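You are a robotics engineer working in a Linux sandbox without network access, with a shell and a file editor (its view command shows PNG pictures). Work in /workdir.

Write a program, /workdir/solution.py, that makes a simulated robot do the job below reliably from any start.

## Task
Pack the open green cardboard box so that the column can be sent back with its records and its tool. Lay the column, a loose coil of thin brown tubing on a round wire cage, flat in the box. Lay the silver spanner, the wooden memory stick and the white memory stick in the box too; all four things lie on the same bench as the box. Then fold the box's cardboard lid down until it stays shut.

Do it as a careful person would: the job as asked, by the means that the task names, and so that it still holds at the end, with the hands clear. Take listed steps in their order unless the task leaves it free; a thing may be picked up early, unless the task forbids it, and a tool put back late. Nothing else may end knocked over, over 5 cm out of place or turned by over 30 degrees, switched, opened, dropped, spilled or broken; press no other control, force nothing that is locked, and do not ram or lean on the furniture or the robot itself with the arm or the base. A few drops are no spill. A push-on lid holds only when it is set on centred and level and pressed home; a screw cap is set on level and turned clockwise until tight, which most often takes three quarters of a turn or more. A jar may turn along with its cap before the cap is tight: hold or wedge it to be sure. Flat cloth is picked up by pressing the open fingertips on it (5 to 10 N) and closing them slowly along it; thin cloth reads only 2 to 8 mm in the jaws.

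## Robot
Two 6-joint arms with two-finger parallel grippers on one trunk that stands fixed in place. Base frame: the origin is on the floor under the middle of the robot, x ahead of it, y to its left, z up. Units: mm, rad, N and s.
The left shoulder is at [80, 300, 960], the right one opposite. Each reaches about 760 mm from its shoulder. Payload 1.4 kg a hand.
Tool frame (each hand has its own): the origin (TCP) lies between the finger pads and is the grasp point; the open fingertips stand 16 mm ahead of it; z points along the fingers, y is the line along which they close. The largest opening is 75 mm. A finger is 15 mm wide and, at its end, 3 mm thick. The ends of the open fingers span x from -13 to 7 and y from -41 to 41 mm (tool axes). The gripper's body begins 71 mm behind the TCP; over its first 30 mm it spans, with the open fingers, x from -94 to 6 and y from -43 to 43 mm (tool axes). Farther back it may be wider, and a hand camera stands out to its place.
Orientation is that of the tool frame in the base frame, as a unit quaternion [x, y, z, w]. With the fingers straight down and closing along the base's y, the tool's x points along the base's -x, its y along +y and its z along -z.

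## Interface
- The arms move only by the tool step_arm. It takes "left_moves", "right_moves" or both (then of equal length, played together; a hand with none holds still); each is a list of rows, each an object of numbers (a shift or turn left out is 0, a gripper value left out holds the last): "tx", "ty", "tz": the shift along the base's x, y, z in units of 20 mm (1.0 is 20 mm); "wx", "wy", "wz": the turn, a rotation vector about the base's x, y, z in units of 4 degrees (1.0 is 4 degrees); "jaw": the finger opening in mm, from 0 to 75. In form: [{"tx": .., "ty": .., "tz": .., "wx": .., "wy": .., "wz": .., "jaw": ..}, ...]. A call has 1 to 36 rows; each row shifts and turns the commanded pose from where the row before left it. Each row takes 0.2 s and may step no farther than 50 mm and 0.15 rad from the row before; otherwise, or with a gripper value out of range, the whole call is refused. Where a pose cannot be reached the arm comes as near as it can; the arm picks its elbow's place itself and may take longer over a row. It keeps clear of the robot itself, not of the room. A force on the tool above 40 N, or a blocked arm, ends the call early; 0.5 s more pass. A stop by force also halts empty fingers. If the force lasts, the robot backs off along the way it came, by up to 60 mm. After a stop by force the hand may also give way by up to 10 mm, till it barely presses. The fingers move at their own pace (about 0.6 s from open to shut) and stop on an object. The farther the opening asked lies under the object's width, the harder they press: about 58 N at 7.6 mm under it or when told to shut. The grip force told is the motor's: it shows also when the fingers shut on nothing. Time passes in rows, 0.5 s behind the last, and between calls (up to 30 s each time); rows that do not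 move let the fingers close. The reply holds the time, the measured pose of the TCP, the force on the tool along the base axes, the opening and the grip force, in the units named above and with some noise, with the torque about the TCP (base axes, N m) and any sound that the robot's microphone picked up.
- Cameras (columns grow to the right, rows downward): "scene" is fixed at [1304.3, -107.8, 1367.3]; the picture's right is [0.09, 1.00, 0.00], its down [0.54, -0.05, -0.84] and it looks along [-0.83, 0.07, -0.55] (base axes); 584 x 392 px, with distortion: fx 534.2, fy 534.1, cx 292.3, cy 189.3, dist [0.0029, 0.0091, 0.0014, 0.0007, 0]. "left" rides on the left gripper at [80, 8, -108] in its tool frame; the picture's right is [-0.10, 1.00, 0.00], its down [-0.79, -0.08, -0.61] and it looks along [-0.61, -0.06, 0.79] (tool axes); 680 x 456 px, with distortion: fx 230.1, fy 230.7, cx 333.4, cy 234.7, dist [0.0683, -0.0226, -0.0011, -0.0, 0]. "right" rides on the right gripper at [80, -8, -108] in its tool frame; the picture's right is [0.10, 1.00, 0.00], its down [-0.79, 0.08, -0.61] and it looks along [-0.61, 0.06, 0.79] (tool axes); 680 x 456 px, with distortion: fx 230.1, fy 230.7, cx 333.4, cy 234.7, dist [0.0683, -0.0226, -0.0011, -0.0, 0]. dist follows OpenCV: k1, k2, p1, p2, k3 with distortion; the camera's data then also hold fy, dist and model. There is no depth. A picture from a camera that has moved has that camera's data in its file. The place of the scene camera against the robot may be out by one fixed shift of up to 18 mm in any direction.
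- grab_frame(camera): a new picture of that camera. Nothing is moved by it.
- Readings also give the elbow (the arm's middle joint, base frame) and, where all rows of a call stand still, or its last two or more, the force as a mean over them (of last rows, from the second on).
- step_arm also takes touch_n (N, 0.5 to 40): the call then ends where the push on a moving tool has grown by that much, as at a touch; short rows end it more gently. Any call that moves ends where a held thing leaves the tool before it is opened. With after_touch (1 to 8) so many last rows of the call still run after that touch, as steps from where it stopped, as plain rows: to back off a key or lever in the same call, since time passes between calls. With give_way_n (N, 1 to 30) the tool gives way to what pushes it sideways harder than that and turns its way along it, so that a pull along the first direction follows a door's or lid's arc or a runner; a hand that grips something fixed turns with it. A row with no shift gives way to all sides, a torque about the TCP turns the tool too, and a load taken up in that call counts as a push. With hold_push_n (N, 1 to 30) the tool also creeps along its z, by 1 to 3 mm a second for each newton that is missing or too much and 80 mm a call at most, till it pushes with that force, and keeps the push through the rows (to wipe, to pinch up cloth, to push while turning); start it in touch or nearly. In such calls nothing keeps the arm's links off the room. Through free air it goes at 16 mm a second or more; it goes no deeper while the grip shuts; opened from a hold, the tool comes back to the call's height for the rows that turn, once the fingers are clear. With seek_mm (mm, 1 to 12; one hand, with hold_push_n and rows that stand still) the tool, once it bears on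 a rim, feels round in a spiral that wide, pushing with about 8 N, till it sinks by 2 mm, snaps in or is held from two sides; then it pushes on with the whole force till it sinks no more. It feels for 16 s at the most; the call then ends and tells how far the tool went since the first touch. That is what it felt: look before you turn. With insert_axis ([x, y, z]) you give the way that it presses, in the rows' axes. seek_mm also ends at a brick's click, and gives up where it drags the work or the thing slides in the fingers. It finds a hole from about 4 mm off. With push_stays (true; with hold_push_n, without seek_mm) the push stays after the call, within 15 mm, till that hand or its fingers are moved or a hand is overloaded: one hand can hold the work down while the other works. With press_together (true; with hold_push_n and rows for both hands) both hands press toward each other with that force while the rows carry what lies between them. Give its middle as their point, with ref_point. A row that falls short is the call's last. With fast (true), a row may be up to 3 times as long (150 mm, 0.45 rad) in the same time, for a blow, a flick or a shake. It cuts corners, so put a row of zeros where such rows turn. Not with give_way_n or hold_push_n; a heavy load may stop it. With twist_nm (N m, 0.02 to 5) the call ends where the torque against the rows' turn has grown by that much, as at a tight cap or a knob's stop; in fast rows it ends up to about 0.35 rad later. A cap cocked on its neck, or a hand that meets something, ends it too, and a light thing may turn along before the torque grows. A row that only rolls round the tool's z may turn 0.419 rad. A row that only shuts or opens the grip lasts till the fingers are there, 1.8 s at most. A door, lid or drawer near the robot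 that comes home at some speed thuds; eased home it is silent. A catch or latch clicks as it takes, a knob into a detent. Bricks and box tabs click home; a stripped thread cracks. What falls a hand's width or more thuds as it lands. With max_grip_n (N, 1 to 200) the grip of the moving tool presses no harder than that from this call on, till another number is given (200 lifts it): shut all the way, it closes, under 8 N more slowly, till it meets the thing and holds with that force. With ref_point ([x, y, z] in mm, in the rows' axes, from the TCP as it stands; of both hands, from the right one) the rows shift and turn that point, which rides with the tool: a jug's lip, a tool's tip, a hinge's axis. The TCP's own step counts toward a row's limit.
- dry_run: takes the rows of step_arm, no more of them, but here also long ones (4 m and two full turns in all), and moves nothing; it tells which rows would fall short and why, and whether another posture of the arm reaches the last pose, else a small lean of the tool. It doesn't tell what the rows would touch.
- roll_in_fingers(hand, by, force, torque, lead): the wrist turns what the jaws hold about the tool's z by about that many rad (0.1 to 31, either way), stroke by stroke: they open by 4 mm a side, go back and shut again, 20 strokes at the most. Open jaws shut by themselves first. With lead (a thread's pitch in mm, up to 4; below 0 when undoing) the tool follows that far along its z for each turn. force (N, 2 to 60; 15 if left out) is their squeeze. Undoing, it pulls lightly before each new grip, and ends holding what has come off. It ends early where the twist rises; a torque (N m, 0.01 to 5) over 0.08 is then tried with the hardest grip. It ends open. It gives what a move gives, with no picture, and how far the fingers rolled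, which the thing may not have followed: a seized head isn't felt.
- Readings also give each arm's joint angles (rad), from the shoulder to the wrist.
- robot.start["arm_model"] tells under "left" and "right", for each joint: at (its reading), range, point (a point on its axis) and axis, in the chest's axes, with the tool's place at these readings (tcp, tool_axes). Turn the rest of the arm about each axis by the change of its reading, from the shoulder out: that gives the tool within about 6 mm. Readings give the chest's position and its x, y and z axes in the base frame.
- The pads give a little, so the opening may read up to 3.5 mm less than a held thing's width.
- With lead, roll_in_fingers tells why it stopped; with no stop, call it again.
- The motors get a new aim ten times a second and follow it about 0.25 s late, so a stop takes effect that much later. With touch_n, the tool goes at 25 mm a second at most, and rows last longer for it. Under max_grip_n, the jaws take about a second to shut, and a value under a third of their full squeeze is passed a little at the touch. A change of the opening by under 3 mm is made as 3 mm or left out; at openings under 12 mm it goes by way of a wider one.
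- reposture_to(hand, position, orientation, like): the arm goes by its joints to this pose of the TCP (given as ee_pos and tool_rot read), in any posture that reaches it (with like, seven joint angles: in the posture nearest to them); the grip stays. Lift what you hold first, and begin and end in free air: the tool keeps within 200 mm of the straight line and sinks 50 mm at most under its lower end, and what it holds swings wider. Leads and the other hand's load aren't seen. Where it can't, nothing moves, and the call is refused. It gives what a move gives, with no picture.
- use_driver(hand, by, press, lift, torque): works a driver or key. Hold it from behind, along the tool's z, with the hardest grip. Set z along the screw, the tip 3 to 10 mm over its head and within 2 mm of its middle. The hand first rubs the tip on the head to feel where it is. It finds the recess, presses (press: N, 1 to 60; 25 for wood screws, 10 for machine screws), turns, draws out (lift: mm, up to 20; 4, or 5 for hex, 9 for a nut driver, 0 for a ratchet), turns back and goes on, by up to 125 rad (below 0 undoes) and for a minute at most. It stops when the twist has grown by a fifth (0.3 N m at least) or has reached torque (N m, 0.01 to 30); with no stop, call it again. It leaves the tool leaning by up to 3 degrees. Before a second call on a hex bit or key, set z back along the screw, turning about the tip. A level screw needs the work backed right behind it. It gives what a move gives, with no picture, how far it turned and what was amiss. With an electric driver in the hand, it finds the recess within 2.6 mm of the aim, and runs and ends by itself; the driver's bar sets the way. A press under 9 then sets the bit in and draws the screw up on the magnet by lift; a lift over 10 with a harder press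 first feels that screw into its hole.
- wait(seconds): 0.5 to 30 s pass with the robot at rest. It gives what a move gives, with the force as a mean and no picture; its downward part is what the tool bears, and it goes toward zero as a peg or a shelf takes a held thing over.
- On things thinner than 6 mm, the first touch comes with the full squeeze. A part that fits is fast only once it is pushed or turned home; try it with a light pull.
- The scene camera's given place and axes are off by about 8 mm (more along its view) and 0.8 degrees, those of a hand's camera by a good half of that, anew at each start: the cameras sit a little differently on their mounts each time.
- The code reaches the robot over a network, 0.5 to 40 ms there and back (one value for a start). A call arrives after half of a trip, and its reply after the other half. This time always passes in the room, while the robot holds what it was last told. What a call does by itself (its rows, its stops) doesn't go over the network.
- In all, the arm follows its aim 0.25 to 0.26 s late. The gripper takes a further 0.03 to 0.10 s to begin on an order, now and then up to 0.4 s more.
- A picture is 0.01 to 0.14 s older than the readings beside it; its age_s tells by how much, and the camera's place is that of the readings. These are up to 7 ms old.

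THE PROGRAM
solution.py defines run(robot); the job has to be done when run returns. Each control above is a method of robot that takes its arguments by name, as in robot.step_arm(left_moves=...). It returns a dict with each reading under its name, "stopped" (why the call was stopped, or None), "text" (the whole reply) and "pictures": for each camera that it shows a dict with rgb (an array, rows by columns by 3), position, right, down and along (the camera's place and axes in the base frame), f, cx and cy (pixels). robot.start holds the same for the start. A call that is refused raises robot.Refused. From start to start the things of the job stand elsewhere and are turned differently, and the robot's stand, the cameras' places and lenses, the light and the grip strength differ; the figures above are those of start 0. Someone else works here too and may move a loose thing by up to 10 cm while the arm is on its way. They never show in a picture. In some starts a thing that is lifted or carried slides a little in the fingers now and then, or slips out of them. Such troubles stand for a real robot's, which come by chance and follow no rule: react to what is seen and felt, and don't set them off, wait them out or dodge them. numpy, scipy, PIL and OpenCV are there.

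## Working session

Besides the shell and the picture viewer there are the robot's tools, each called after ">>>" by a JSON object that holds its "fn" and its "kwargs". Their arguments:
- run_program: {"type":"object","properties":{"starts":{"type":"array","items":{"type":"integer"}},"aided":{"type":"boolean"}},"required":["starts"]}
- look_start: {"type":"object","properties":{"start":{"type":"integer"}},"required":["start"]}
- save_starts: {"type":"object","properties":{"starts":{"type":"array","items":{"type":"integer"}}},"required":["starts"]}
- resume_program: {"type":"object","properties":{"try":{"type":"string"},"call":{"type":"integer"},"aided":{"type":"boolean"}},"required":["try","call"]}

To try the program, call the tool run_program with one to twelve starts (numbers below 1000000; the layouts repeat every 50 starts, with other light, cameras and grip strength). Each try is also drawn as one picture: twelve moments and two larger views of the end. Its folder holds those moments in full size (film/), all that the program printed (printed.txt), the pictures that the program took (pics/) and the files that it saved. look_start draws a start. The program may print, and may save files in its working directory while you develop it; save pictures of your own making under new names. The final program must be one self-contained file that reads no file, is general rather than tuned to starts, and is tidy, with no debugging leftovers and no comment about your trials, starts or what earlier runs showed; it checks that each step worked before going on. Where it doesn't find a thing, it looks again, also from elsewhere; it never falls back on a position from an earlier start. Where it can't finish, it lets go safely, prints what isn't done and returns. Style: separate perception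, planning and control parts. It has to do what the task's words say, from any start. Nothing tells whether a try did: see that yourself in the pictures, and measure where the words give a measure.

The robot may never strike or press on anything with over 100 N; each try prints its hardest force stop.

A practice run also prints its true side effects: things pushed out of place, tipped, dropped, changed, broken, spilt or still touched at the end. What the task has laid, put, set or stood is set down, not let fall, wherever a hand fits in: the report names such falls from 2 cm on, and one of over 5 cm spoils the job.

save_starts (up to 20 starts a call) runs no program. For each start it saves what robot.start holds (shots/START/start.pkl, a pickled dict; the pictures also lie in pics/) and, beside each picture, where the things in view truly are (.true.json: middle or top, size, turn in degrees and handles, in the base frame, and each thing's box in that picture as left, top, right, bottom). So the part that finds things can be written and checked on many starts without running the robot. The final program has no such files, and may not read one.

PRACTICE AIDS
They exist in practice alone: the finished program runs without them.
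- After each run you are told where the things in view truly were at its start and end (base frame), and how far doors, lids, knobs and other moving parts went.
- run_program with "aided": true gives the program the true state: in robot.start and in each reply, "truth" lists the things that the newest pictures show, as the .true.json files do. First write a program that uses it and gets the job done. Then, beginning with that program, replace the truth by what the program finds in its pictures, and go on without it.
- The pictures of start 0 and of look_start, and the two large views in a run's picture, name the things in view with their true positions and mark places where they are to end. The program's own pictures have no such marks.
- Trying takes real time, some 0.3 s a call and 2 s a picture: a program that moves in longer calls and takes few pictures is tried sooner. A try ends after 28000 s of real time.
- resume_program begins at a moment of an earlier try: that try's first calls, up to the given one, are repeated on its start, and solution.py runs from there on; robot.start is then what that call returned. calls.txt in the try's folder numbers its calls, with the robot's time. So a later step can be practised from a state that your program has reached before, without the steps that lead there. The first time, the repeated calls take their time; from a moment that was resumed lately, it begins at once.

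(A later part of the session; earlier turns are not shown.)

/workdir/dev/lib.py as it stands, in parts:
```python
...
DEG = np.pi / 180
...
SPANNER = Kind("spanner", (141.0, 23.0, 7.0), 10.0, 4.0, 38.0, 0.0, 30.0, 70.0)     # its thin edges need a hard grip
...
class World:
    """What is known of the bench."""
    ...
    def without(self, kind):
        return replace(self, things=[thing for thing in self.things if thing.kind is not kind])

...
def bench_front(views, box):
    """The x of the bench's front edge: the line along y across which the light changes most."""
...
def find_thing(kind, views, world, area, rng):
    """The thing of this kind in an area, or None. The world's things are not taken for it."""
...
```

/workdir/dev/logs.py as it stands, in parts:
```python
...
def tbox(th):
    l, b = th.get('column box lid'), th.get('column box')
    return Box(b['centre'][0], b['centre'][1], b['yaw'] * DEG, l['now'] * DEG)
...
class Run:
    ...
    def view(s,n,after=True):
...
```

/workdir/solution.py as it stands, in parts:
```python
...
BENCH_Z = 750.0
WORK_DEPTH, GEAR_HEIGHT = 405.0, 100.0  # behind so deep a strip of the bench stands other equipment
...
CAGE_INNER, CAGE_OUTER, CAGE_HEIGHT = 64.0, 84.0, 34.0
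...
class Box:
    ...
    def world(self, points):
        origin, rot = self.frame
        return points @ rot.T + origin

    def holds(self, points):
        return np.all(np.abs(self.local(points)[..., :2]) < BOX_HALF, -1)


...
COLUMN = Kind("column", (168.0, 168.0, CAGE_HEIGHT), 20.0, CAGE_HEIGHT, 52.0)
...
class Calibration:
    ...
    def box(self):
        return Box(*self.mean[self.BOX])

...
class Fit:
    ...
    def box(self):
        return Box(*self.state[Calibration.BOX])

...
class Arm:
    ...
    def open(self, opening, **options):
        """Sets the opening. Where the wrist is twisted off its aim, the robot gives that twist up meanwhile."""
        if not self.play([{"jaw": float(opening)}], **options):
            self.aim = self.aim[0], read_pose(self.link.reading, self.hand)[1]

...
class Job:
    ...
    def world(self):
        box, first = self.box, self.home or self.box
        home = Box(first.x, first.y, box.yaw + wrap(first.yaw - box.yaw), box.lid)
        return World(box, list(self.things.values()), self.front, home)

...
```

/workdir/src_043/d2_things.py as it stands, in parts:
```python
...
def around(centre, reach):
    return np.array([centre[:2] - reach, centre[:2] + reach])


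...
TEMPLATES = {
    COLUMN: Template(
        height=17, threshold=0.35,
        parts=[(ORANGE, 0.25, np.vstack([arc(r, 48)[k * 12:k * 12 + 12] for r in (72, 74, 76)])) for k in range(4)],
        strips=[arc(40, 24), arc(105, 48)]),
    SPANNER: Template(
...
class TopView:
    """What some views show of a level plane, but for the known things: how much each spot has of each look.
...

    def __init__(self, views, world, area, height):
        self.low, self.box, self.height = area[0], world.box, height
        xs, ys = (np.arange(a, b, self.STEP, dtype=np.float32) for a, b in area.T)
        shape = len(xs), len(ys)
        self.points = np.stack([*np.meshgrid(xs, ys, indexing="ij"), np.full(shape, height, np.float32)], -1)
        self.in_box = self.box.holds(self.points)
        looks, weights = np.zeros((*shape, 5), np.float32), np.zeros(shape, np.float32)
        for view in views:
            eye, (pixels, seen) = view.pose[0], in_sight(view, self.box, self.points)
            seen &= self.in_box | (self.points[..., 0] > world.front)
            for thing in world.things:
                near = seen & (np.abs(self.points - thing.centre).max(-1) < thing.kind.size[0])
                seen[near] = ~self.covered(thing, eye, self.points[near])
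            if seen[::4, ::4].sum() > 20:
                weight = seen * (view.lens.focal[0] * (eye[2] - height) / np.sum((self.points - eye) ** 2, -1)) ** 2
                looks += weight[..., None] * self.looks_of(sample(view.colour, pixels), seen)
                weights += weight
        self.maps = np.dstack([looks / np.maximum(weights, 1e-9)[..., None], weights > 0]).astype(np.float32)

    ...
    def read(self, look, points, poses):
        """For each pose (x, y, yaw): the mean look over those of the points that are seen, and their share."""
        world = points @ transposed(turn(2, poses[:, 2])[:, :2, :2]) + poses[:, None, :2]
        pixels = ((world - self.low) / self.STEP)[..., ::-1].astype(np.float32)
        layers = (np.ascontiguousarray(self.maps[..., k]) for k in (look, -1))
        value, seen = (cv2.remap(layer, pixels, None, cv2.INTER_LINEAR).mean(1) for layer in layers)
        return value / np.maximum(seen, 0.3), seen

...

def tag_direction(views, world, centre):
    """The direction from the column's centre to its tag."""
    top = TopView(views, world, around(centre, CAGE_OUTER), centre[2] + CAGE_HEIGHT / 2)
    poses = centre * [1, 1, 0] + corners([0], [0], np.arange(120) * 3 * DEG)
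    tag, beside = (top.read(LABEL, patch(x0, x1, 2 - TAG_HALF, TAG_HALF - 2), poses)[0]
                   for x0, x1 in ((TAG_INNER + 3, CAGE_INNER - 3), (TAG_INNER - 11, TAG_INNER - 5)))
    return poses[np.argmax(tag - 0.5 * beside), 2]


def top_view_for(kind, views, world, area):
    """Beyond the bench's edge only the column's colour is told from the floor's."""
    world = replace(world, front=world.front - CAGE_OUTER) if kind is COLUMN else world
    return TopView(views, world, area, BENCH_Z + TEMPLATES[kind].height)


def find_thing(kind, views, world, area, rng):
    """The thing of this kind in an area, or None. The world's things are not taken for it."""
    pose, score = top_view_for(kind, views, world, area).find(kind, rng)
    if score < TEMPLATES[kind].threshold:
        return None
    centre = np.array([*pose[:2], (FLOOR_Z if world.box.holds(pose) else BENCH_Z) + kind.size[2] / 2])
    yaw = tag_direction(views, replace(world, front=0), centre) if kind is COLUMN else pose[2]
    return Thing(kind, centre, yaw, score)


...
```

```bash
cd /workdir; cp -r src src_058; sed -n 200,245p src/d2_things.py; python - <<'EOF'
import sys; sys.path.insert(0,'/workdir/dev')
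p='/workdir/src/d2_things.py'; s=open(p).read()
def sub(old,new):
    global s
    assert s.count(old)==1,(old,s.count(old)); s=s.replace(old,new)
sub('''    def __init__(self, views, world, area, height):
''','''    def __init__(self, views, world, area, height, overhang):
''')
sub('''        self.in_box = self.box.holds(self.points)
''','''        self.in_box, depth = self.box.holds(self.points), self.points[..., 0] - world.front
''')
sub('''            seen &= self.in_box | (self.points[..., 0] > world.front)
''','''            seen &= self.in_box | ((-overhang < depth) & (depth < WORK_DEPTH))
''')
sub('''around(centre, CAGE_OUTER), centre[2] + CAGE_HEIGHT / 2)''','''around(centre, CAGE_OUTER), centre[2] + CAGE_HEIGHT / 2, CAGE_OUTER)''')
sub('''    world = replace(world, front=world.front - CAGE_OUTER) if kind is COLUMN else world
    return TopView(views, world, area, BENCH_Z + TEMPLATES[kind].height)
''','''    return TopView(views, world, area, BENCH_Z + TEMPLATES[kind].height, CAGE_OUTER if kind is COLUMN else 0)
''')
sub('''tag_direction(views, replace(world, front=0), centre)''','''tag_direction(views, world, centre)''')
open(p,'w').write(s)
EOF
dev/build.sh; python dev/lint.py; diff final_058.py solution.py; sed -n '/^def bench_front/,/^def /p' solution.py; sed -n '/^def in_sight/,/^def /p' solution.py
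```

```text
            scores[(np.linalg.norm(poses[:, :2] - first[:2], axis=1) < 25) & (np.cos(poses[:, 2] - first[2]) > 0)] = -1
        return max(found, key=lambda pair: pair[1])


def tag_direction(views, world, centre):
    """The direction from the column's centre to its tag."""
    top = TopView(views, world, around(centre, CAGE_OUTER), centre[2] + CAGE_HEIGHT / 2)
    poses = centre * [1, 1, 0] + corners([0], [0], np.arange(120) * 3 * DEG)
    tag, beside = (top.read(LABEL, patch(x0, x1, 2 - TAG_HALF, TAG_HALF - 2), poses)[0]
                   for x0, x1 in ((TAG_INNER + 3, CAGE_INNER - 3), (TAG_INNER - 11, TAG_INNER - 5)))
    return poses[np.argmax(tag - 0.5 * beside), 2]


def top_view_for(kind, views, world, area):
    """Beyond the bench's edge only the column's colour is told from the floor's."""
    world = replace(world, front=world.front - CAGE_OUTER) if kind is COLUMN else world
    return TopView(views, world, area, BENCH_Z + TEMPLATES[kind].height)


def find_thing(kind, views, world, area, rng):
    """The thing of this kind in an area, or None. The world's things are not taken for it."""
    pose, score = top_view_for(kind, views, world, area).find(kind, rng)
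    if score < TEMPLATES[kind].threshold:
        return None
    centre = np.array([*pose[:2], (FLOOR_Z if world.box.holds(pose) else BENCH_Z) + kind.size[2] / 2])
    yaw = tag_direction(views, replace(world, front=0), centre) if kind is COLUMN else pose[2]
    return Thing(kind, centre, yaw, score)


def misplacement(thing, views, world, rng):
    """From where a thing is thought to be to where views show it: zero if they show it poorly, None if it has gone."""
    kind = thing.kind
    top = top_view_for(kind, views, world, around(thing.centre, 60 + kind.size[0] / 2))
    starts = np.array([*thing.centre[:2], thing.yaw]) + corners([0], (-12, 0, 12), [0]) @ thing.frame[1].T
    pose, score = max((top.best_near(kind, start, rng) for start in starts), key=lambda pair: pair[1])
    return (pose - thing.centre) * [1, 1, 0] * (score > TEMPLATES[kind].threshold) if score > 0.2 else None


def column_hold(views, tool, hold):
    """The held column's pose in the tool frame. The coil's colour shows how far it has swung about the fingers."""
    ring = arc((CAGE_INNER + CAGE_OUTER) / 2, 120) @ np.eye(2, 3)

    def swung(by):
        return chained((np.zeros(3), exp_rot(by)), hold)

    def off_ring(view, pixels, by):
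used once: []
2353 lines; longest 120
851c851
<     def __init__(self, views, world, area, height):
---
>     def __init__(self, views, world, area, height, overhang):
856c856
<         self.in_box = self.box.holds(self.points)
---
>         self.in_box, depth = self.box.holds(self.points), self.points[..., 0] - world.front
860c860
<             seen &= self.in_box | (self.points[..., 0] > world.front)
---
>             seen &= self.in_box | ((-overhang < depth) & (depth < WORK_DEPTH))
941c941
<     top = TopView(views, world, around(centre, CAGE_OUTER), centre[2] + CAGE_HEIGHT / 2)
---
>     top = TopView(views, world, around(centre, CAGE_OUTER), centre[2] + CAGE_HEIGHT / 2, CAGE_OUTER)
950,951c950
<     world = replace(world, front=world.front - CAGE_OUTER) if kind is COLUMN else world
<     return TopView(views, world, area, BENCH_Z + TEMPLATES[kind].height)
---
>     return TopView(views, world, area, BENCH_Z + TEMPLATES[kind].height, CAGE_OUTER if kind is COLUMN else 0)
960c959
<     yaw = tag_direction(views, replace(world, front=0), centre) if kind is COLUMN else pose[2]
---
>     yaw = tag_direction(views, world, centre) if kind is COLUMN else pose[2]
def bench_front(views, box):
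    """The x of the bench's front edge: the line along y across which the light changes most."""
    xs = np.arange(240, 560, 2.0)
    points = corners(xs, np.arange(-500, 400, 6), [BENCH_Z]).reshape(len(xs), -1, 3)
    change, count = 0, 30
    for view in views:
        pixels, seen = in_sight(view, box, points)
        light, seen = np.log(sample(view.colour, pixels) + 0.03), seen & ~box.holds(points)
        both = seen[4:] & seen[:-4]
        change += np.sum(np.minimum(np.abs(light[4:] - light[:-4]).max(-1), 0.25) * both, 1)
        count += both.sum(1)
    return xs[2 + np.argmax(ndimage.uniform_filter1d(change / count, 3))]


def orangeness(red, green, blue):
def in_sight(view, box, points):
    """The pixels of points, and whether neither the robot nor the box hides them."""
    local = view.local(points)
    pixels = view.lens.project(local)
    seen = view.shows(pixels) & (local[..., 2] > 30)
    for solid in card_solids(box):
        seen[seen] = ~rays_hit(solid, view.pose[0], points[seen], 1)
    return pixels, seen


def bench_front(views, box):
```

```bash
cd /workdir/dev; cat > z20.py <<'EOF'
from logs import *
r=Run('059_start44'); rng=np.random.default_rng(0)
first=[r.view(n) for n in range(1,13)]
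box=tbox(r.th); front=bench_front(first,box); print('front',front)
views=[r.view(n) for n in (33,34,35)]
th=r.things; box=tbox(r.th)
world=World(box,[t for k,t in th.items() if k is not SPANNER],front,box)
t=find_thing(SPANNER,views,world,around(np.array([726.,-265,753]),120+70),rng); print(t and (t.centre,t.likeness))
for n in (37,42):
    t=find_thing(SPANNER,[r.view(n)],world,around(np.array([897.,-153,753]),110),rng); print(n,t and (t.centre,t.likeness))
t=find_thing(COLUMN,[r.view(25)],world.without(COLUMN),around(np.array([628.,366,767]),190),rng); print(t and (t.centre,t.yaw/DEG,t.likeness))
EOF
OMP_NUM_THREADS=1 python z20.py
```

```text
front 470.0
(array([ 728.97032872, -262.56581012,  753.5       ]), np.float64(0.5144311279058456))
37 None
42 None
(array([628.32847809, 365.99071369, 767.        ]), np.float64(303.0), np.float64(0.7802076890464207))
```

>>> {"fn": "run_program", "kwargs": {"starts": [794,700,702,704,705,706,707,709,711,713,714,715]}}

```text
start 794: the program ran to its end; ended at 505 s after 331 calls; force stops 0; side effects: none; picture: runs/060_start794/film.png
truly, at the start (base frame, mm): capillary column middle [626.0, 362.0, 767.0], turned -149.0 degrees; column box top [562.0, 0.0, 753.0], turned 95.0 degrees; wooden memory stick middle [479.0, -241.0, 755.0], turned 2.0 degrees; white memory stick middle [630.0, -392.0, 754.0], turned -179.0 degrees; 10 mm spanner middle [721.0, -266.0, 753.0], turned 114.0 degrees; column box lid middle [474.0, -8.0, 955.0], turned to 79.9 degrees (shut 0.0, open 100.0); column box middle [562.0, 0.0, 799.0], turned 95.0 degrees
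truly, at the end (base frame, mm): column box lid middle [561.0, -1.0, 849.0], turned to -0.0 degrees (shut 0.0, open 100.0)
truly, parts that move: column box lid turns from 0 (shut) to 100 (open) degrees: 79.9 at the start, -0 to 97.7 on the way, -0 at the end; vortex switch turns from -10 (shut) to 10 (open) degrees: -10 at the start, -10 to -10 on the way, -10 at the end
Setback: the fingers have missed the spanner
Setback: the fingers have missed the spanner
The box is packed and shut.

start 700: the program ran to its end; ended at 287 s after 206 calls; force stops 0; side effects: none; picture: runs/060_start700/film.png
truly, at the start (base frame, mm): capillary column middle [661.0, 278.0, 767.0], turned 115.0 degrees; column box top [600.0, -25.0, 753.0], turned -22.0 degrees; wooden memory stick middle [510.0, -304.0, 755.0], turned 107.0 degrees; white memory stick middle [516.0, -450.0, 754.0], turned -115.0 degrees; 10 mm spanner middle [618.0, -279.0, 753.0], turned 57.0 degrees; column box lid middle [633.0, 57.0, 955.0], turned to 79.9 degrees (shut 0.0, open 100.0); column box middle [600.0, -25.0, 799.0], turned -22.0 degrees
truly, at the end (base frame, mm): capillary column middle [648.0, -47.0, 771.0], turned 43.0 degrees; white memory stick middle [488.0, -25.0, 758.0], turned -112.0 degrees; column box lid middle [600.0, -26.0, 849.0], turned to -0.0 degrees (shut 0.0, open 100.0)
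truly, parts that move: column box lid turns from 0 (shut) to 100 (open) degrees: 79.9 at the start, -0 to 79.9 on the way, -0 at the end
The box is packed and shut.

start 702: the program ran to its end; ended at 437 s after 292 calls; force stops 0; side effects: none; picture: runs/060_start702/film.png
truly, at the start (base frame, mm): capillary column middle [446.0, 296.0, 767.0], turned 177.0 degrees; column box top [576.0, 3.0, 753.0], turned 90.0 degrees; wooden memory stick middle [453.0, -376.0, 755.0], turned 148.0 degrees; white memory stick middle [552.0, -211.0, 754.0], turned -160.0 degrees; 10 mm spanner middle [598.0, -327.0, 753.0], turned 41.0 degrees; column box lid middle [487.0, 3.0, 955.0], turned to 79.9 degrees (shut 0.0, open 100.0); column box middle [576.0, 3.0, 799.0], turned 90.0 degrees; headspace cap middle [805.0, -260.0, 821.0], turned -90.0 degrees; headspace cap middle [805.0, -364.0, 821.0], turned -90.0 degrees; headspace cap middle [813.0, -312.0, 821.0], turned -90.0 degrees; headspace vial middle [805.0, -260.0, 787.0], turned -90.0 degrees; headspace vial middle [805.0, -364.0, 787.0], turned -90.0 degrees; headspace vial middle [813.0, -312.0, 787.0], turned -90.0 degrees
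truly, at the end (base frame, mm): capillary column middle [569.0, 46.0, 771.0], turned 71.0 degrees; 10 mm spanner middle [595.0, -73.0, 757.0], turned 171.0 degrees; column box lid middle [576.0, 3.0, 849.0], turned to -0.0 degrees (shut 0.0, open 100.0)
truly, parts that move: column box lid turns from 0 (shut) to 100 (open) degrees: 79.9 at the start, -0 to 96.4 on the way, -0 at the end; vortex switch turns from -10 (shut) to 10 (open) degrees: -10 at the start, -10 to -10 on the way, -10 at the end; pad zero key slides from 0 (shut) to 3 (open) mm: -0 at the start, -0 to -0 on the way, -0 at the end; pad dot key slides from 0 (shut) to 3 (open) mm: -0 at the start, -0 to -0 on the way, -0 at the end; right key slides from 0 (shut) to 3 (open) mm: -0 at the start, -0 to -0 on the way, -0 at the end; down key slides from 0 (shut) to 3 (open) mm: -0 at the start, -0 to -0 on the way, -0 at the end; left key slides from 0 (shut) to 3 (open) mm: -0 at the start, -0 to -0 on the way, -0 at the end
The box is packed and shut.

start 704: the program ran to its end; ended at 367 s after 256 calls; force stops 0; side effects: none; picture: runs/060_start704/film.png
truly, at the start (base frame, mm): capillary column middle [601.0, 354.0, 767.0], turned 148.0 degrees; column box top [536.0, 37.0, 753.0], turned 34.0 degrees; wooden memory stick middle [511.0, -207.0, 755.0], turned 170.0 degrees; white memory stick middle [503.0, -376.0, 754.0], turned -88.0 degrees; 10 mm spanner middle [596.0, -297.0, 753.0], turned -113.0 degrees; column box lid middle [487.0, 111.0, 955.0], turned to 79.9 degrees (shut 0.0, open 100.0); column box middle [536.0, 37.0, 799.0], turned 34.0 degrees; headspace cap middle [805.0, -260.0, 821.0], turned -90.0 degrees; headspace cap middle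 [805.0, -364.0, 821.0], turned -90.0 degrees; headspace cap middle [813.0, -312.0, 821.0], turned -90.0 degrees; headspace vial middle [805.0, -260.0, 787.0], turned -90.0 degrees; headspace vial middle [805.0, -364.0, 787.0], turned -90.0 degrees; headspace vial middle [813.0, -312.0, 787.0], turned -90.0 degrees; vial cap middle [804.0, -200.0, 782.0], turned -90.0 degrees
truly, at the end (base frame, mm): capillary column middle [581.0, 60.0, 771.0], turned -114.0 degrees; white memory stick middle [460.0, -49.0, 758.0], turned -57.0 degrees; column box lid middle [539.0, 38.0, 849.0], turned to -0.0 degrees (shut 0.0, open 100.0)
truly, parts that move: column box lid turns from 0 (shut) to 100 (open) degrees: 79.9 at the start, -0 to 79.9 on the way, -0 at the end; vortex switch turns from -10 (shut) to 10 (open) degrees: -10 at the start, -10 to -10 on the way, -10 at the end
The box is packed and shut.

start 705: the program ran to its end; ended at 468 s after 313 calls; force stops 0; side effects: none; picture: runs/060_start705/film.png
truly, at the start (base frame, mm): capillary column middle [635.0, 443.0, 767.0], turned 63.0 degrees; column box top [572.0, 24.0, 753.0], turned 155.0 degrees; wooden memory stick middle [451.0, -184.0, 755.0], turned -49.0 degrees; white memory stick middle [488.0, -349.0, 754.0], turned 45.0 degrees; 10 mm spanner middle [625.0, -307.0, 753.0], turned -45.0 degrees; column box lid middle [534.0, -56.0, 955.0], turned to 79.9 degrees (shut 0.0, open 100.0); column box middle [572.0, 24.0, 799.0], turned 155.0 degrees
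truly, at the end (base frame, mm): capillary column middle [617.0, 3.0, 771.0], turned 93.0 degrees; wooden memory stick middle [632.0, -1.0, 759.0], turned -98.0 degrees; column box lid middle [571.0, 24.0, 849.0], turned to -0.0 degrees (shut 0.0, open 100.0); microfibre cloth middle [563.0, -762.0, 753.0], its own corners [[464.0, -660.0, 753.0], [459.0, -854.0, 753.0], [655.0, -861.0, 753.0], [660.0, -666.0, 754.0]], 100% lying open
truly, parts that move: column box lid turns from 0 (shut) to 100 (open) degrees: 79.9 at the start, -0 to 96.7 on the way, -0 at the end; vortex switch turns from -10 (shut) to 10 (open) degrees: -10 at the start, -10 to -10 on the way, -10 at the end; vortex cup slides from 0 (shut) to 3 (open) mm: -0 at the start, -0 to -0 on the way, -0 at the end
Setback: the fingers have missed the spanner
The box is packed and shut.

start 706: the program ran to its end; ended at 407 s after 291 calls; force stops 0; side effects: none; picture: runs/060_start706/film.png
truly, at the start (base frame, mm): capillary column middle [592.0, 341.0, 767.0], turned -60.0 degrees; column box top [507.0, 1.0, 753.0], turned 74.0 degrees; wooden memory stick middle [562.0, -213.0, 755.0], turned 68.0 degrees; white memory stick middle [435.0, -388.0, 754.0], turned 45.0 degrees; 10 mm spanner middle [593.0, -333.0, 753.0], turned 160.0 degrees; column box lid middle [422.0, 26.0, 955.0], turned to 79.9 degrees (shut 0.0, open 100.0); column box middle [507.0, 1.0, 799.0], turned 74.0 degrees; headspace cap middle [805.0, -260.0, 821.0], turned -90.0 degrees; headspace cap middle [805.0, -364.0, 821.0], turned -90.0 degrees; headspace cap middle [813.0, -312.0, 821.0], turned -90.0 degrees; headspace vial middle [805.0, -260.0, 787.0], turned -90.0 degrees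; headspace vial middle [805.0, -364.0, 787.0], turned -90.0 degrees; headspace vial middle [813.0, -312.0, 787.0], turned -90.0 degrees; vial cap middle [804.0, -200.0, 782.0], turned -90.0 degrees; vial cap middle [804.0, -143.0, 782.0], turned -90.0 degrees
truly, at the end (base frame, mm): capillary column middle [513.0, 53.0, 771.0], turned -19.0 degrees; column box top [506.0, 5.0, 753.0], turned 73.0 degrees; white memory stick middle [494.0, 43.0, 758.0], turned -173.0 degrees; column box lid middle [506.0, 5.0, 849.0], turned to -0.0 degrees (shut 0.0, open 100.0)
truly, parts that move: column box lid turns from 0 (shut) to 100 (open) degrees: 79.9 at the start, -0 to 79.9 on the way, -0 at the end; vortex switch turns from -10 (shut) to 10 (open) degrees: -10 at the start, -10 to -10 on the way, -10 at the end
The box is packed and shut.

start 707: the program ran to its end; ended at 469 s after 295 calls; force stops 0; side effects: none; picture: runs/060_start707/film.png
truly, at the start (base frame, mm): capillary column middle [704.0, 359.0, 767.0], turned 147.0 degrees; column box top [550.0, -2.0, 753.0], turned 89.0 degrees; wooden memory stick middle [647.0, -239.0, 755.0], turned 7.0 degrees; white memory stick middle [575.0, -393.0, 754.0], turned -113.0 degrees; 10 mm spanner middle [695.0, -399.0, 753.0], turned 105.0 degrees; column box lid middle [461.0, 0.0, 955.0], turned to 79.9 degrees (shut 0.0, open 100.0); column box middle [550.0, -2.0, 799.0], turned 89.0 degrees
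truly, at the end (base frame, mm): capillary column middle [552.0, 47.0, 771.0], turned 25.0 degrees; 10 mm spanner middle [571.0, -65.0, 757.0], turned 1.0 degrees; column box lid middle [552.0, -3.0, 849.0], turned to -0.0 degrees (shut 0.0, open 100.0)
truly, parts that move: column box lid turns from 0 (shut) to 100 (open) degrees: 79.9 at the start, -0 to 90.7 on the way, -0 at the end; vortex switch turns from -10 (shut) to 10 (open) degrees: -10 at the start, -10 to -10 on the way, -10 at the end
Setback: the fingers have missed the spanner
The box is packed and shut.

start 709: the program ran to its end; ended at 284 s after 209 calls; force stops 0; side effects: none; picture: runs/060_start709/film.png
truly, at the start (base frame, mm): capillary column middle [444.0, 303.0, 767.0], turned 14.0 degrees; column box top [555.0, -19.0, 753.0], turned -16.0 degrees; wooden memory stick middle [518.0, -220.0, 755.0], turned -167.0 degrees; white memory stick middle [389.0, -392.0, 754.0], turned -130.0 degrees; 10 mm spanner middle [538.0, -360.0, 753.0], turned 61.0 degrees; column box lid middle [580.0, 66.0, 955.0], turned to 79.9 degrees (shut 0.0, open 100.0); column box middle [555.0, -19.0, 799.0], turned -16.0 degrees; headspace cap middle [805.0, -260.0, 821.0], turned -90.0 degrees; headspace cap middle [805.0, -364.0, 821.0], turned -90.0 degrees; headspace cap middle [813.0, -312.0, 821.0], turned -90.0 degrees; headspace vial middle [805.0, -260.0, 787.0], turned -90.0 degrees; headspace vial middle [805.0, -364.0, 787.0], turned -90.0 degrees; headspace vial middle [813.0, -312.0, 787.0], turned -90.0 degrees; vial cap middle [804.0, -200.0, 782.0], turned -90.0 degrees; vial cap middle [804.0, -143.0, 782.0], turned -90.0 degrees
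truly, at the end (base frame, mm): capillary column middle [604.0, -26.0, 771.0], turned 51.0 degrees; white memory stick middle [441.0, -19.0, 758.0], turned -108.0 degrees; column box lid middle [555.0, -22.0, 849.0], turned to -0.0 degrees (shut 0.0, open 100.0)
truly, parts that move: column box lid turns from 0 (shut) to 100 (open) degrees: 79.9 at the start, -0 to 81.8 on the way, -0 at the end; vortex switch turns from -10 (shut) to 10 (open) degrees: -10 at the start, -10 to -10 on the way, -10 at the end
The box is packed and shut.

start 711: the program ran to its end; ended at 319 s after 239 calls; force stops 0; side effects: none; picture: runs/060_start711/film.png
truly, at the start (base frame, mm): capillary column middle [501.0, 324.0, 767.0], turned 101.0 degrees; column box top [578.0, -4.0, 753.0], turned -99.0 degrees; wooden memory stick middle [434.0, -313.0, 755.0], turned 116.0 degrees; white memory stick middle [407.0, -230.0, 754.0], turned 9.0 degrees; 10 mm spanner middle [513.0, -381.0, 753.0], turned -98.0 degrees; column box lid middle [666.0, -18.0, 955.0], turned to 79.9 degrees (shut 0.0, open 100.0); column box middle [578.0, -4.0, 799.0], turned -99.0 degrees; headspace cap middle [805.0, -310.0, 821.0], turned -90.0 degrees; headspace vial middle [805.0, -310.0, 787.0], turned -90.0 degrees; headspace cap middle [813.0, -362.0, 821.0], turned -90.0 degrees; headspace cap middle [805.0, -414.0, 821.0], turned -90.0 degrees; headspace vial middle [813.0, -362.0, 787.0], turned -90.0 degrees; headspace vial middle [805.0, -414.0, 787.0], turned -90.0 degrees; vial cap middle [804.0, -150.0, 782.0], turned -90.0 degrees
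truly, at the end (base frame, mm): capillary column middle [577.0, 44.0, 771.0], turned 64.0 degrees; wooden memory stick middle [595.0, -109.0, 759.0], turned -159.0 degrees; white memory stick middle [576.0, 26.0, 758.0], turned 151.0 degrees; column box lid middle [577.0, -5.0, 849.0], turned to -0.0 degrees (shut 0.0, open 100.0)
truly, parts that move: column box lid turns from 0 (shut) to 100 (open) degrees: 79.9 at the start, -0 to 79.9 on the way, -0 at the end; vortex switch turns from -10 (shut) to 10 (open) degrees: -10 at the start, -10 to -10 on the way, -10 at the end
Setback: the right arm was stopped in row 3 (right hand): the held thing left the tool; the commanded pose is now the measured one
The box is packed and shut.

start 713: the program ran to its end; ended at 416 s after 298 calls; force stops 0; side effects: none; picture: runs/060_start713/film.png
truly, at the start (base frame, mm): capillary column middle [587.0, 331.0, 767.0], turned 174.0 degrees; column box top [613.0, 43.0, 753.0], turned 82.0 degrees; wooden memory stick middle [422.0, -183.0, 755.0], turned 93.0 degrees; white memory stick middle [472.0, -334.0, 754.0], turned 87.0 degrees; 10 mm spanner middle [592.0, -328.0, 753.0], turned -172.0 degrees; column box lid middle [525.0, 56.0, 955.0], turned to 79.9 degrees (shut 0.0, open 100.0); column box middle [613.0, 43.0, 799.0], turned 82.0 degrees; headspace cap middle [813.0, -262.0, 821.0], turned -90.0 degrees; headspace cap middle [805.0, -210.0, 821.0], turned -90.0 degrees; headspace vial middle [813.0, -262.0, 787.0], turned -90.0 degrees; headspace vial middle [805.0, -210.0, 787.0], turned -90.0 degrees; vial cap middle [804.0, -150.0, 782.0], turned -90.0 degrees
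truly, at the end (base frame, mm): capillary column middle [608.0, 79.0, 771.0], turned -70.0 degrees; white memory stick middle [584.0, -62.0, 758.0], turned 150.0 degrees; column box lid middle [610.0, 44.0, 849.0], turned to -0.0 degrees (shut 0.0, open 100.0); microfibre cloth middle [513.0, -762.0, 753.0], its own corners [[414.0, -660.0, 753.0], [409.0, -854.0, 753.0], [605.0, -861.0, 753.0], [610.0, -666.0, 754.0]], 100% lying open
truly, parts that move: column box lid turns from 0 (shut) to 100 (open) degrees: 79.9 at the start, -0 to 81.7 on the way, -0 at the end; vortex switch turns from -10 (shut) to 10 (open) degrees: -10 at the start, -10 to -10 on the way, -10 at the end
The box is packed and shut.

start 714: the program ran to its end; ended at 384 s after 281 calls; force stops 0; side effects: none; picture: runs/060_start714/film.png
truly, at the start (base frame, mm): capillary column middle [579.0, 309.0, 767.0], turned 117.0 degrees; column box top [572.0, -31.0, 753.0], turned 81.0 degrees; wooden memory stick middle [395.0, -245.0, 755.0], turned 172.0 degrees; white memory stick middle [421.0, -317.0, 754.0], turned 2.0 degrees; 10 mm spanner middle [589.0, -318.0, 753.0], turned -7.0 degrees; column box lid middle [484.0, -18.0, 955.0], turned to 79.9 degrees (shut 0.0, open 100.0); column box middle [572.0, -31.0, 799.0], turned 81.0 degrees; headspace cap middle [805.0, -260.0, 821.0], turned -90.0 degrees; headspace cap middle [805.0, -364.0, 821.0], turned -90.0 degrees; headspace cap middle [813.0, -312.0, 821.0], turned -90.0 degrees; headspace vial middle [805.0, -260.0, 787.0], turned -90.0 degrees; headspace vial middle [805.0, -364.0, 787.0], turned -90.0 degrees; headspace vial middle [813.0, -312.0, 787.0], turned -90.0 degrees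; vial cap middle [804.0, -143.0, 782.0], turned -90.0 degrees
truly, at the end (base frame, mm): capillary column middle [567.0, 12.0, 771.0], turned 73.0 degrees; column box lid middle [567.0, -30.0, 849.0], turned to -0.0 degrees (shut 0.0, open 100.0)
truly, parts that move: column box lid turns from 0 (shut) to 100 (open) degrees: 79.9 at the start, -0 to 96.1 on the way, -0 at the end; vortex switch turns from -10 (shut) to 10 (open) degrees: -10 at the start, -10 to -10 on the way, -10 at the end
The box is packed and shut.

start 715: the program ran to its end; ended at 406 s after 270 calls; force stops 0; side effects: none; picture: runs/060_start715/film.png
truly, at the start (base frame, mm): capillary column middle [514.0, 442.0, 767.0], turned -169.0 degrees; column box top [596.0, 44.0, 753.0], turned 173.0 degrees; wooden memory stick middle [448.0, -292.0, 755.0], turned 53.0 degrees; white memory stick middle [388.0, -212.0, 754.0], turned -101.0 degrees; 10 mm spanner middle [540.0, -306.0, 753.0], turned -119.0 degrees; column box lid middle [585.0, -44.0, 955.0], turned to 79.9 degrees (shut 0.0, open 100.0); headspace cap middle [805.0, -314.0, 821.0], turned -90.0 degrees; column box middle [596.0, 44.0, 799.0], turned 173.0 degrees; headspace vial middle [805.0, -314.0, 787.0], turned -90.0 degrees; headspace cap middle [813.0, -262.0, 821.0], turned -90.0 degrees; headspace cap middle [805.0, -210.0, 821.0], turned -90.0 degrees; headspace vial middle [813.0, -262.0, 787.0], turned -90.0 degrees; headspace vial middle [805.0, -210.0, 787.0], turned -90.0 degrees; lab beaker middle [815.0, -400.0, 797.0], turned -90.0 degrees; vial cap middle [804.0, -150.0, 782.0], turned -90.0 degrees
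truly, at the end (base frame, mm): capillary column middle [626.0, 38.0, 771.0], turned 131.0 degrees; column box top [595.0, 45.0, 753.0], turned 172.0 degrees; wooden memory stick middle [616.0, 46.0, 759.0], turned 110.0 degrees; white memory stick middle [477.0, 21.0, 758.0], turned -86.0 degrees; 10 mm spanner middle [513.0, 77.0, 757.0], turned 94.0 degrees; column box lid middle [595.0, 45.0, 849.0], turned to -0.0 degrees (shut 0.0, open 100.0); microfibre cloth middle [513.0, -762.0, 753.0], its own corners [[414.0, -660.0, 753.0], [409.0, -854.0, 753.0], [605.0, -861.0, 753.0], [610.0, -666.0, 754.0]], 100% lying open
truly, parts that move: column box lid turns from 0 (shut) to 100 (open) degrees: 79.9 at the start, -0 to 96.8 on the way, -0 at the end
The box is packed and shut.
```

```bash
cd /workdir; cat > dev/inbox.py <<'EOF'
import sys, glob, os, json, numpy as np, cv2
tiles, ends = [], []
for d in sorted(glob.glob(f'/workdir/runs/{sys.argv[1]}_start*')):
    s = d.split('start')[-1]; best = None
    for f in sorted(glob.glob(d + '/pics/*_left.png') + glob.glob(d + '/pics/*_right.png'))[-9:]:
        im = cv2.imread(f).astype(float); b, g, r = np.moveaxis(im, -1, 0)
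        green = ((g > 1.12 * r) & (g > b)).mean(); orange = ((r > 1.35 * g) & (g > 1.3 * b) & (r > 50)).sum()
        if green > 0.25 and orange > 500: best = f
    im = cv2.imread(best)[0:330, 110:570]
    im = np.clip(255 * (im / 255.) ** 0.7, 0, 255).astype(np.uint8)
    cv2.putText(im, f'{s} {os.path.basename(best)[:-4]}', (8, 24), 0, 0.7, (0, 255, 255), 2); tiles.append(im)
    im = cv2.imread(sorted(glob.glob(d + '/film/*.png'))[-1]); im = cv2.resize(im, (320, 200), interpolation=cv2.INTER_AREA)
    cv2.putText(im, s, (8, 24), 0, 0.7, (0, 255, 255), 2); ends.append(im)
for name, t, c in (('inbox', tiles, 3), ('ends', ends, 4)):
    t += [0 * t[0]] * (-len(t) % c)
    cv2.imwrite(f'/workdir/view/{name}.png', np.vstack([np.hstack(t[k:k + c]) for k in range(0, len(t), c)]))
EOF
python dev/inbox.py 060; cmp solution.py runs/060_start715/solution.py && echo same; cp solution.py final_060.py
```

```text
same
```

View /workdir/view/inbox.png

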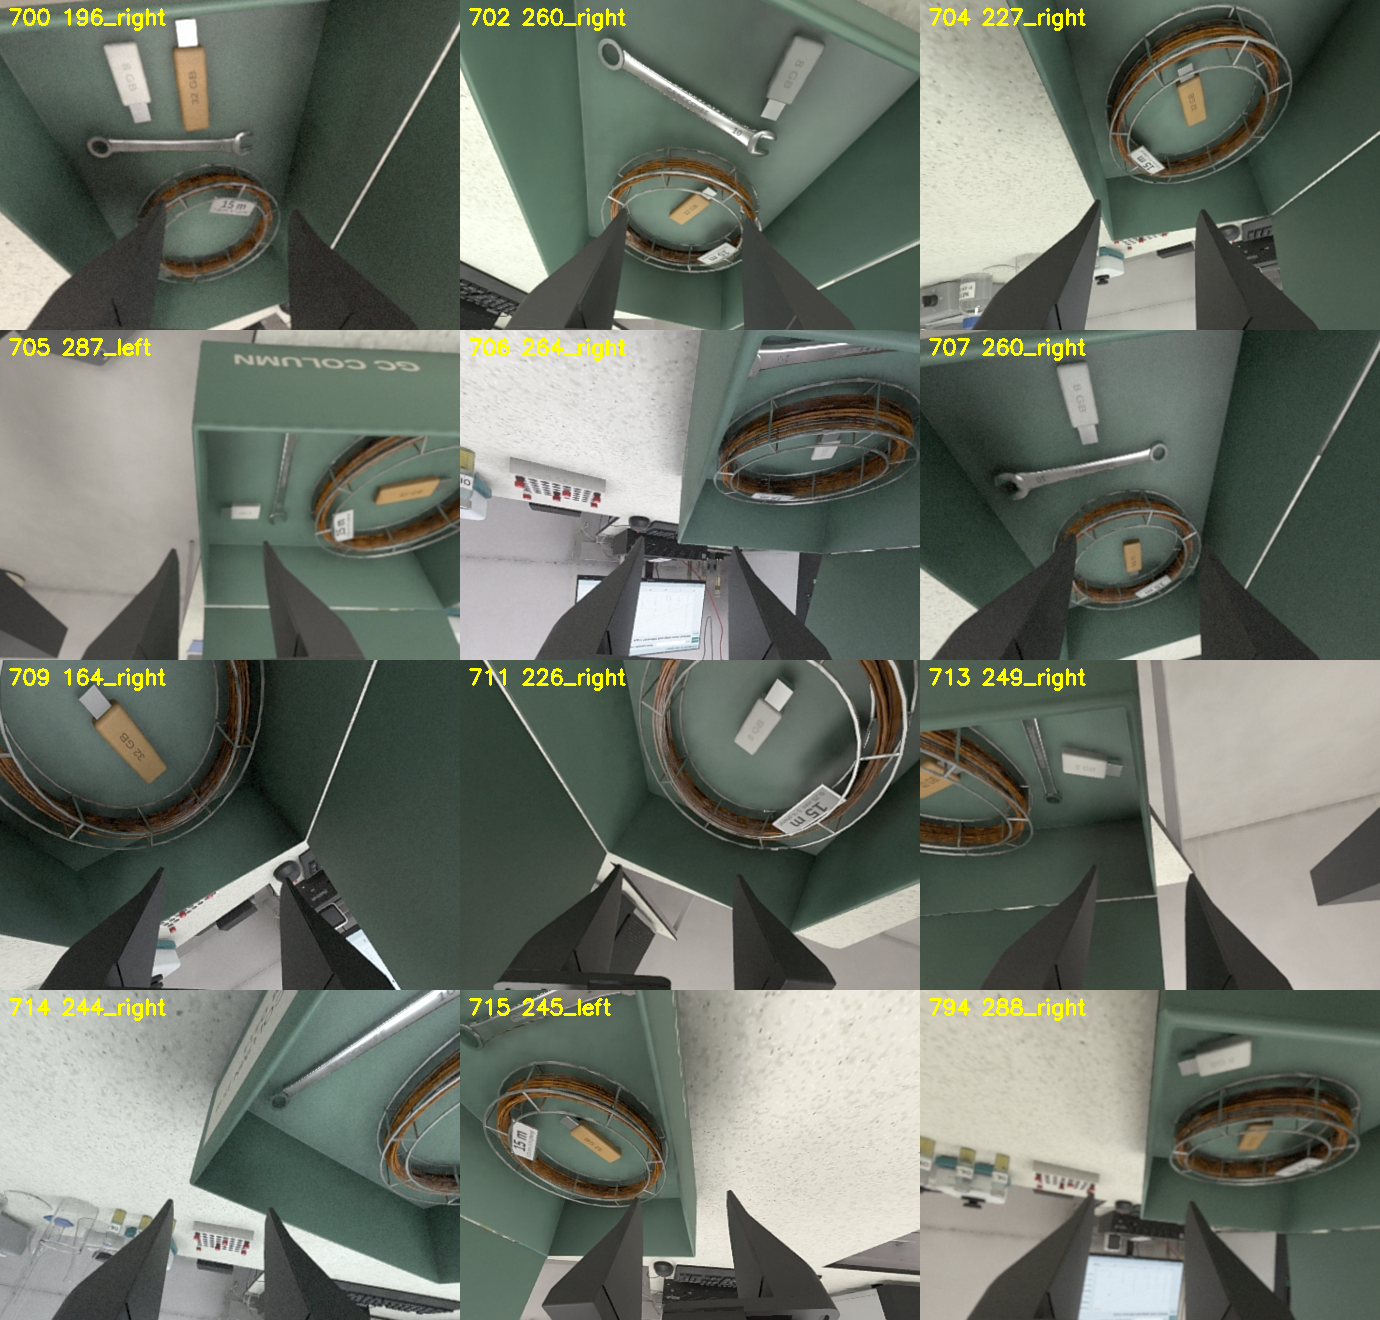

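View /workdir/view/ends.png

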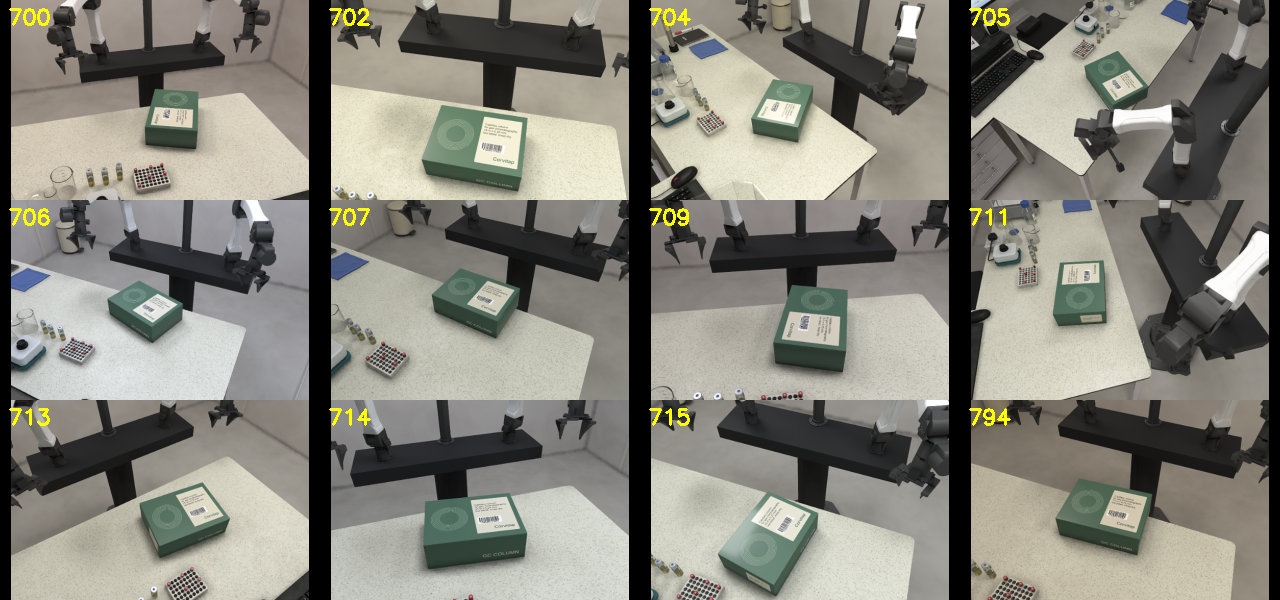

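```bash
cd /workdir; python - <<'EOF'
import glob, os, numpy as np, cv2
rows=[]
for s in (704,706,709,711,714,794):
    d=f'runs/060_start{s}'; c=[]
    for f in sorted(glob.glob(d+'/pics/*_left.png')+glob.glob(d+'/pics/*_right.png'))[-14:]:
        im=cv2.imread(f).astype(float); b,g,r=np.moveaxis(im,-1,0)
        green=((g>1.08*r)&(g>b)).mean(); orange=((r>1.3*g)&(g>1.2*b)&(r>35)).sum()
        if green>0.2 and orange>150: c.append(f)
    t=[]
    for f in c[-4:]:
        im=cv2.resize(cv2.imread(f)[0:330,60:620],(380,224),interpolation=cv2.INTER_AREA)
        im=np.clip(255*(im/255.)**0.7,0,255).astype(np.uint8)
        cv2.putText(im,f'{s} {os.path.basename(f)[:-4]}',(6,18),0,0.55,(0,255,255),2); t.append(im)
    t+=[0*t[0]]*(4-len(t)); rows.append(np.hstack(t))
cv2.imwrite('view/inbox.png',np.vstack(rows))
t=[]
for f in sorted(glob.glob('runs/060_start711/pics/*_right.png'))[3:]:
    im=cv2.resize(cv2.imread(f),(226,152),interpolation=cv2.INTER_AREA); cv2.putText(im,os.path.basename(f)[:3],(4,16),0,0.55,(0,255,255),2); t.append(im)
t+=[0*t[0]]*(-len(t)%6)
cv2.imwrite('view/s.png',np.vstack([np.hstack(t[k:k+6]) for k in range(0,len(t),6)]))
EOF
```

```text
(no output)
```

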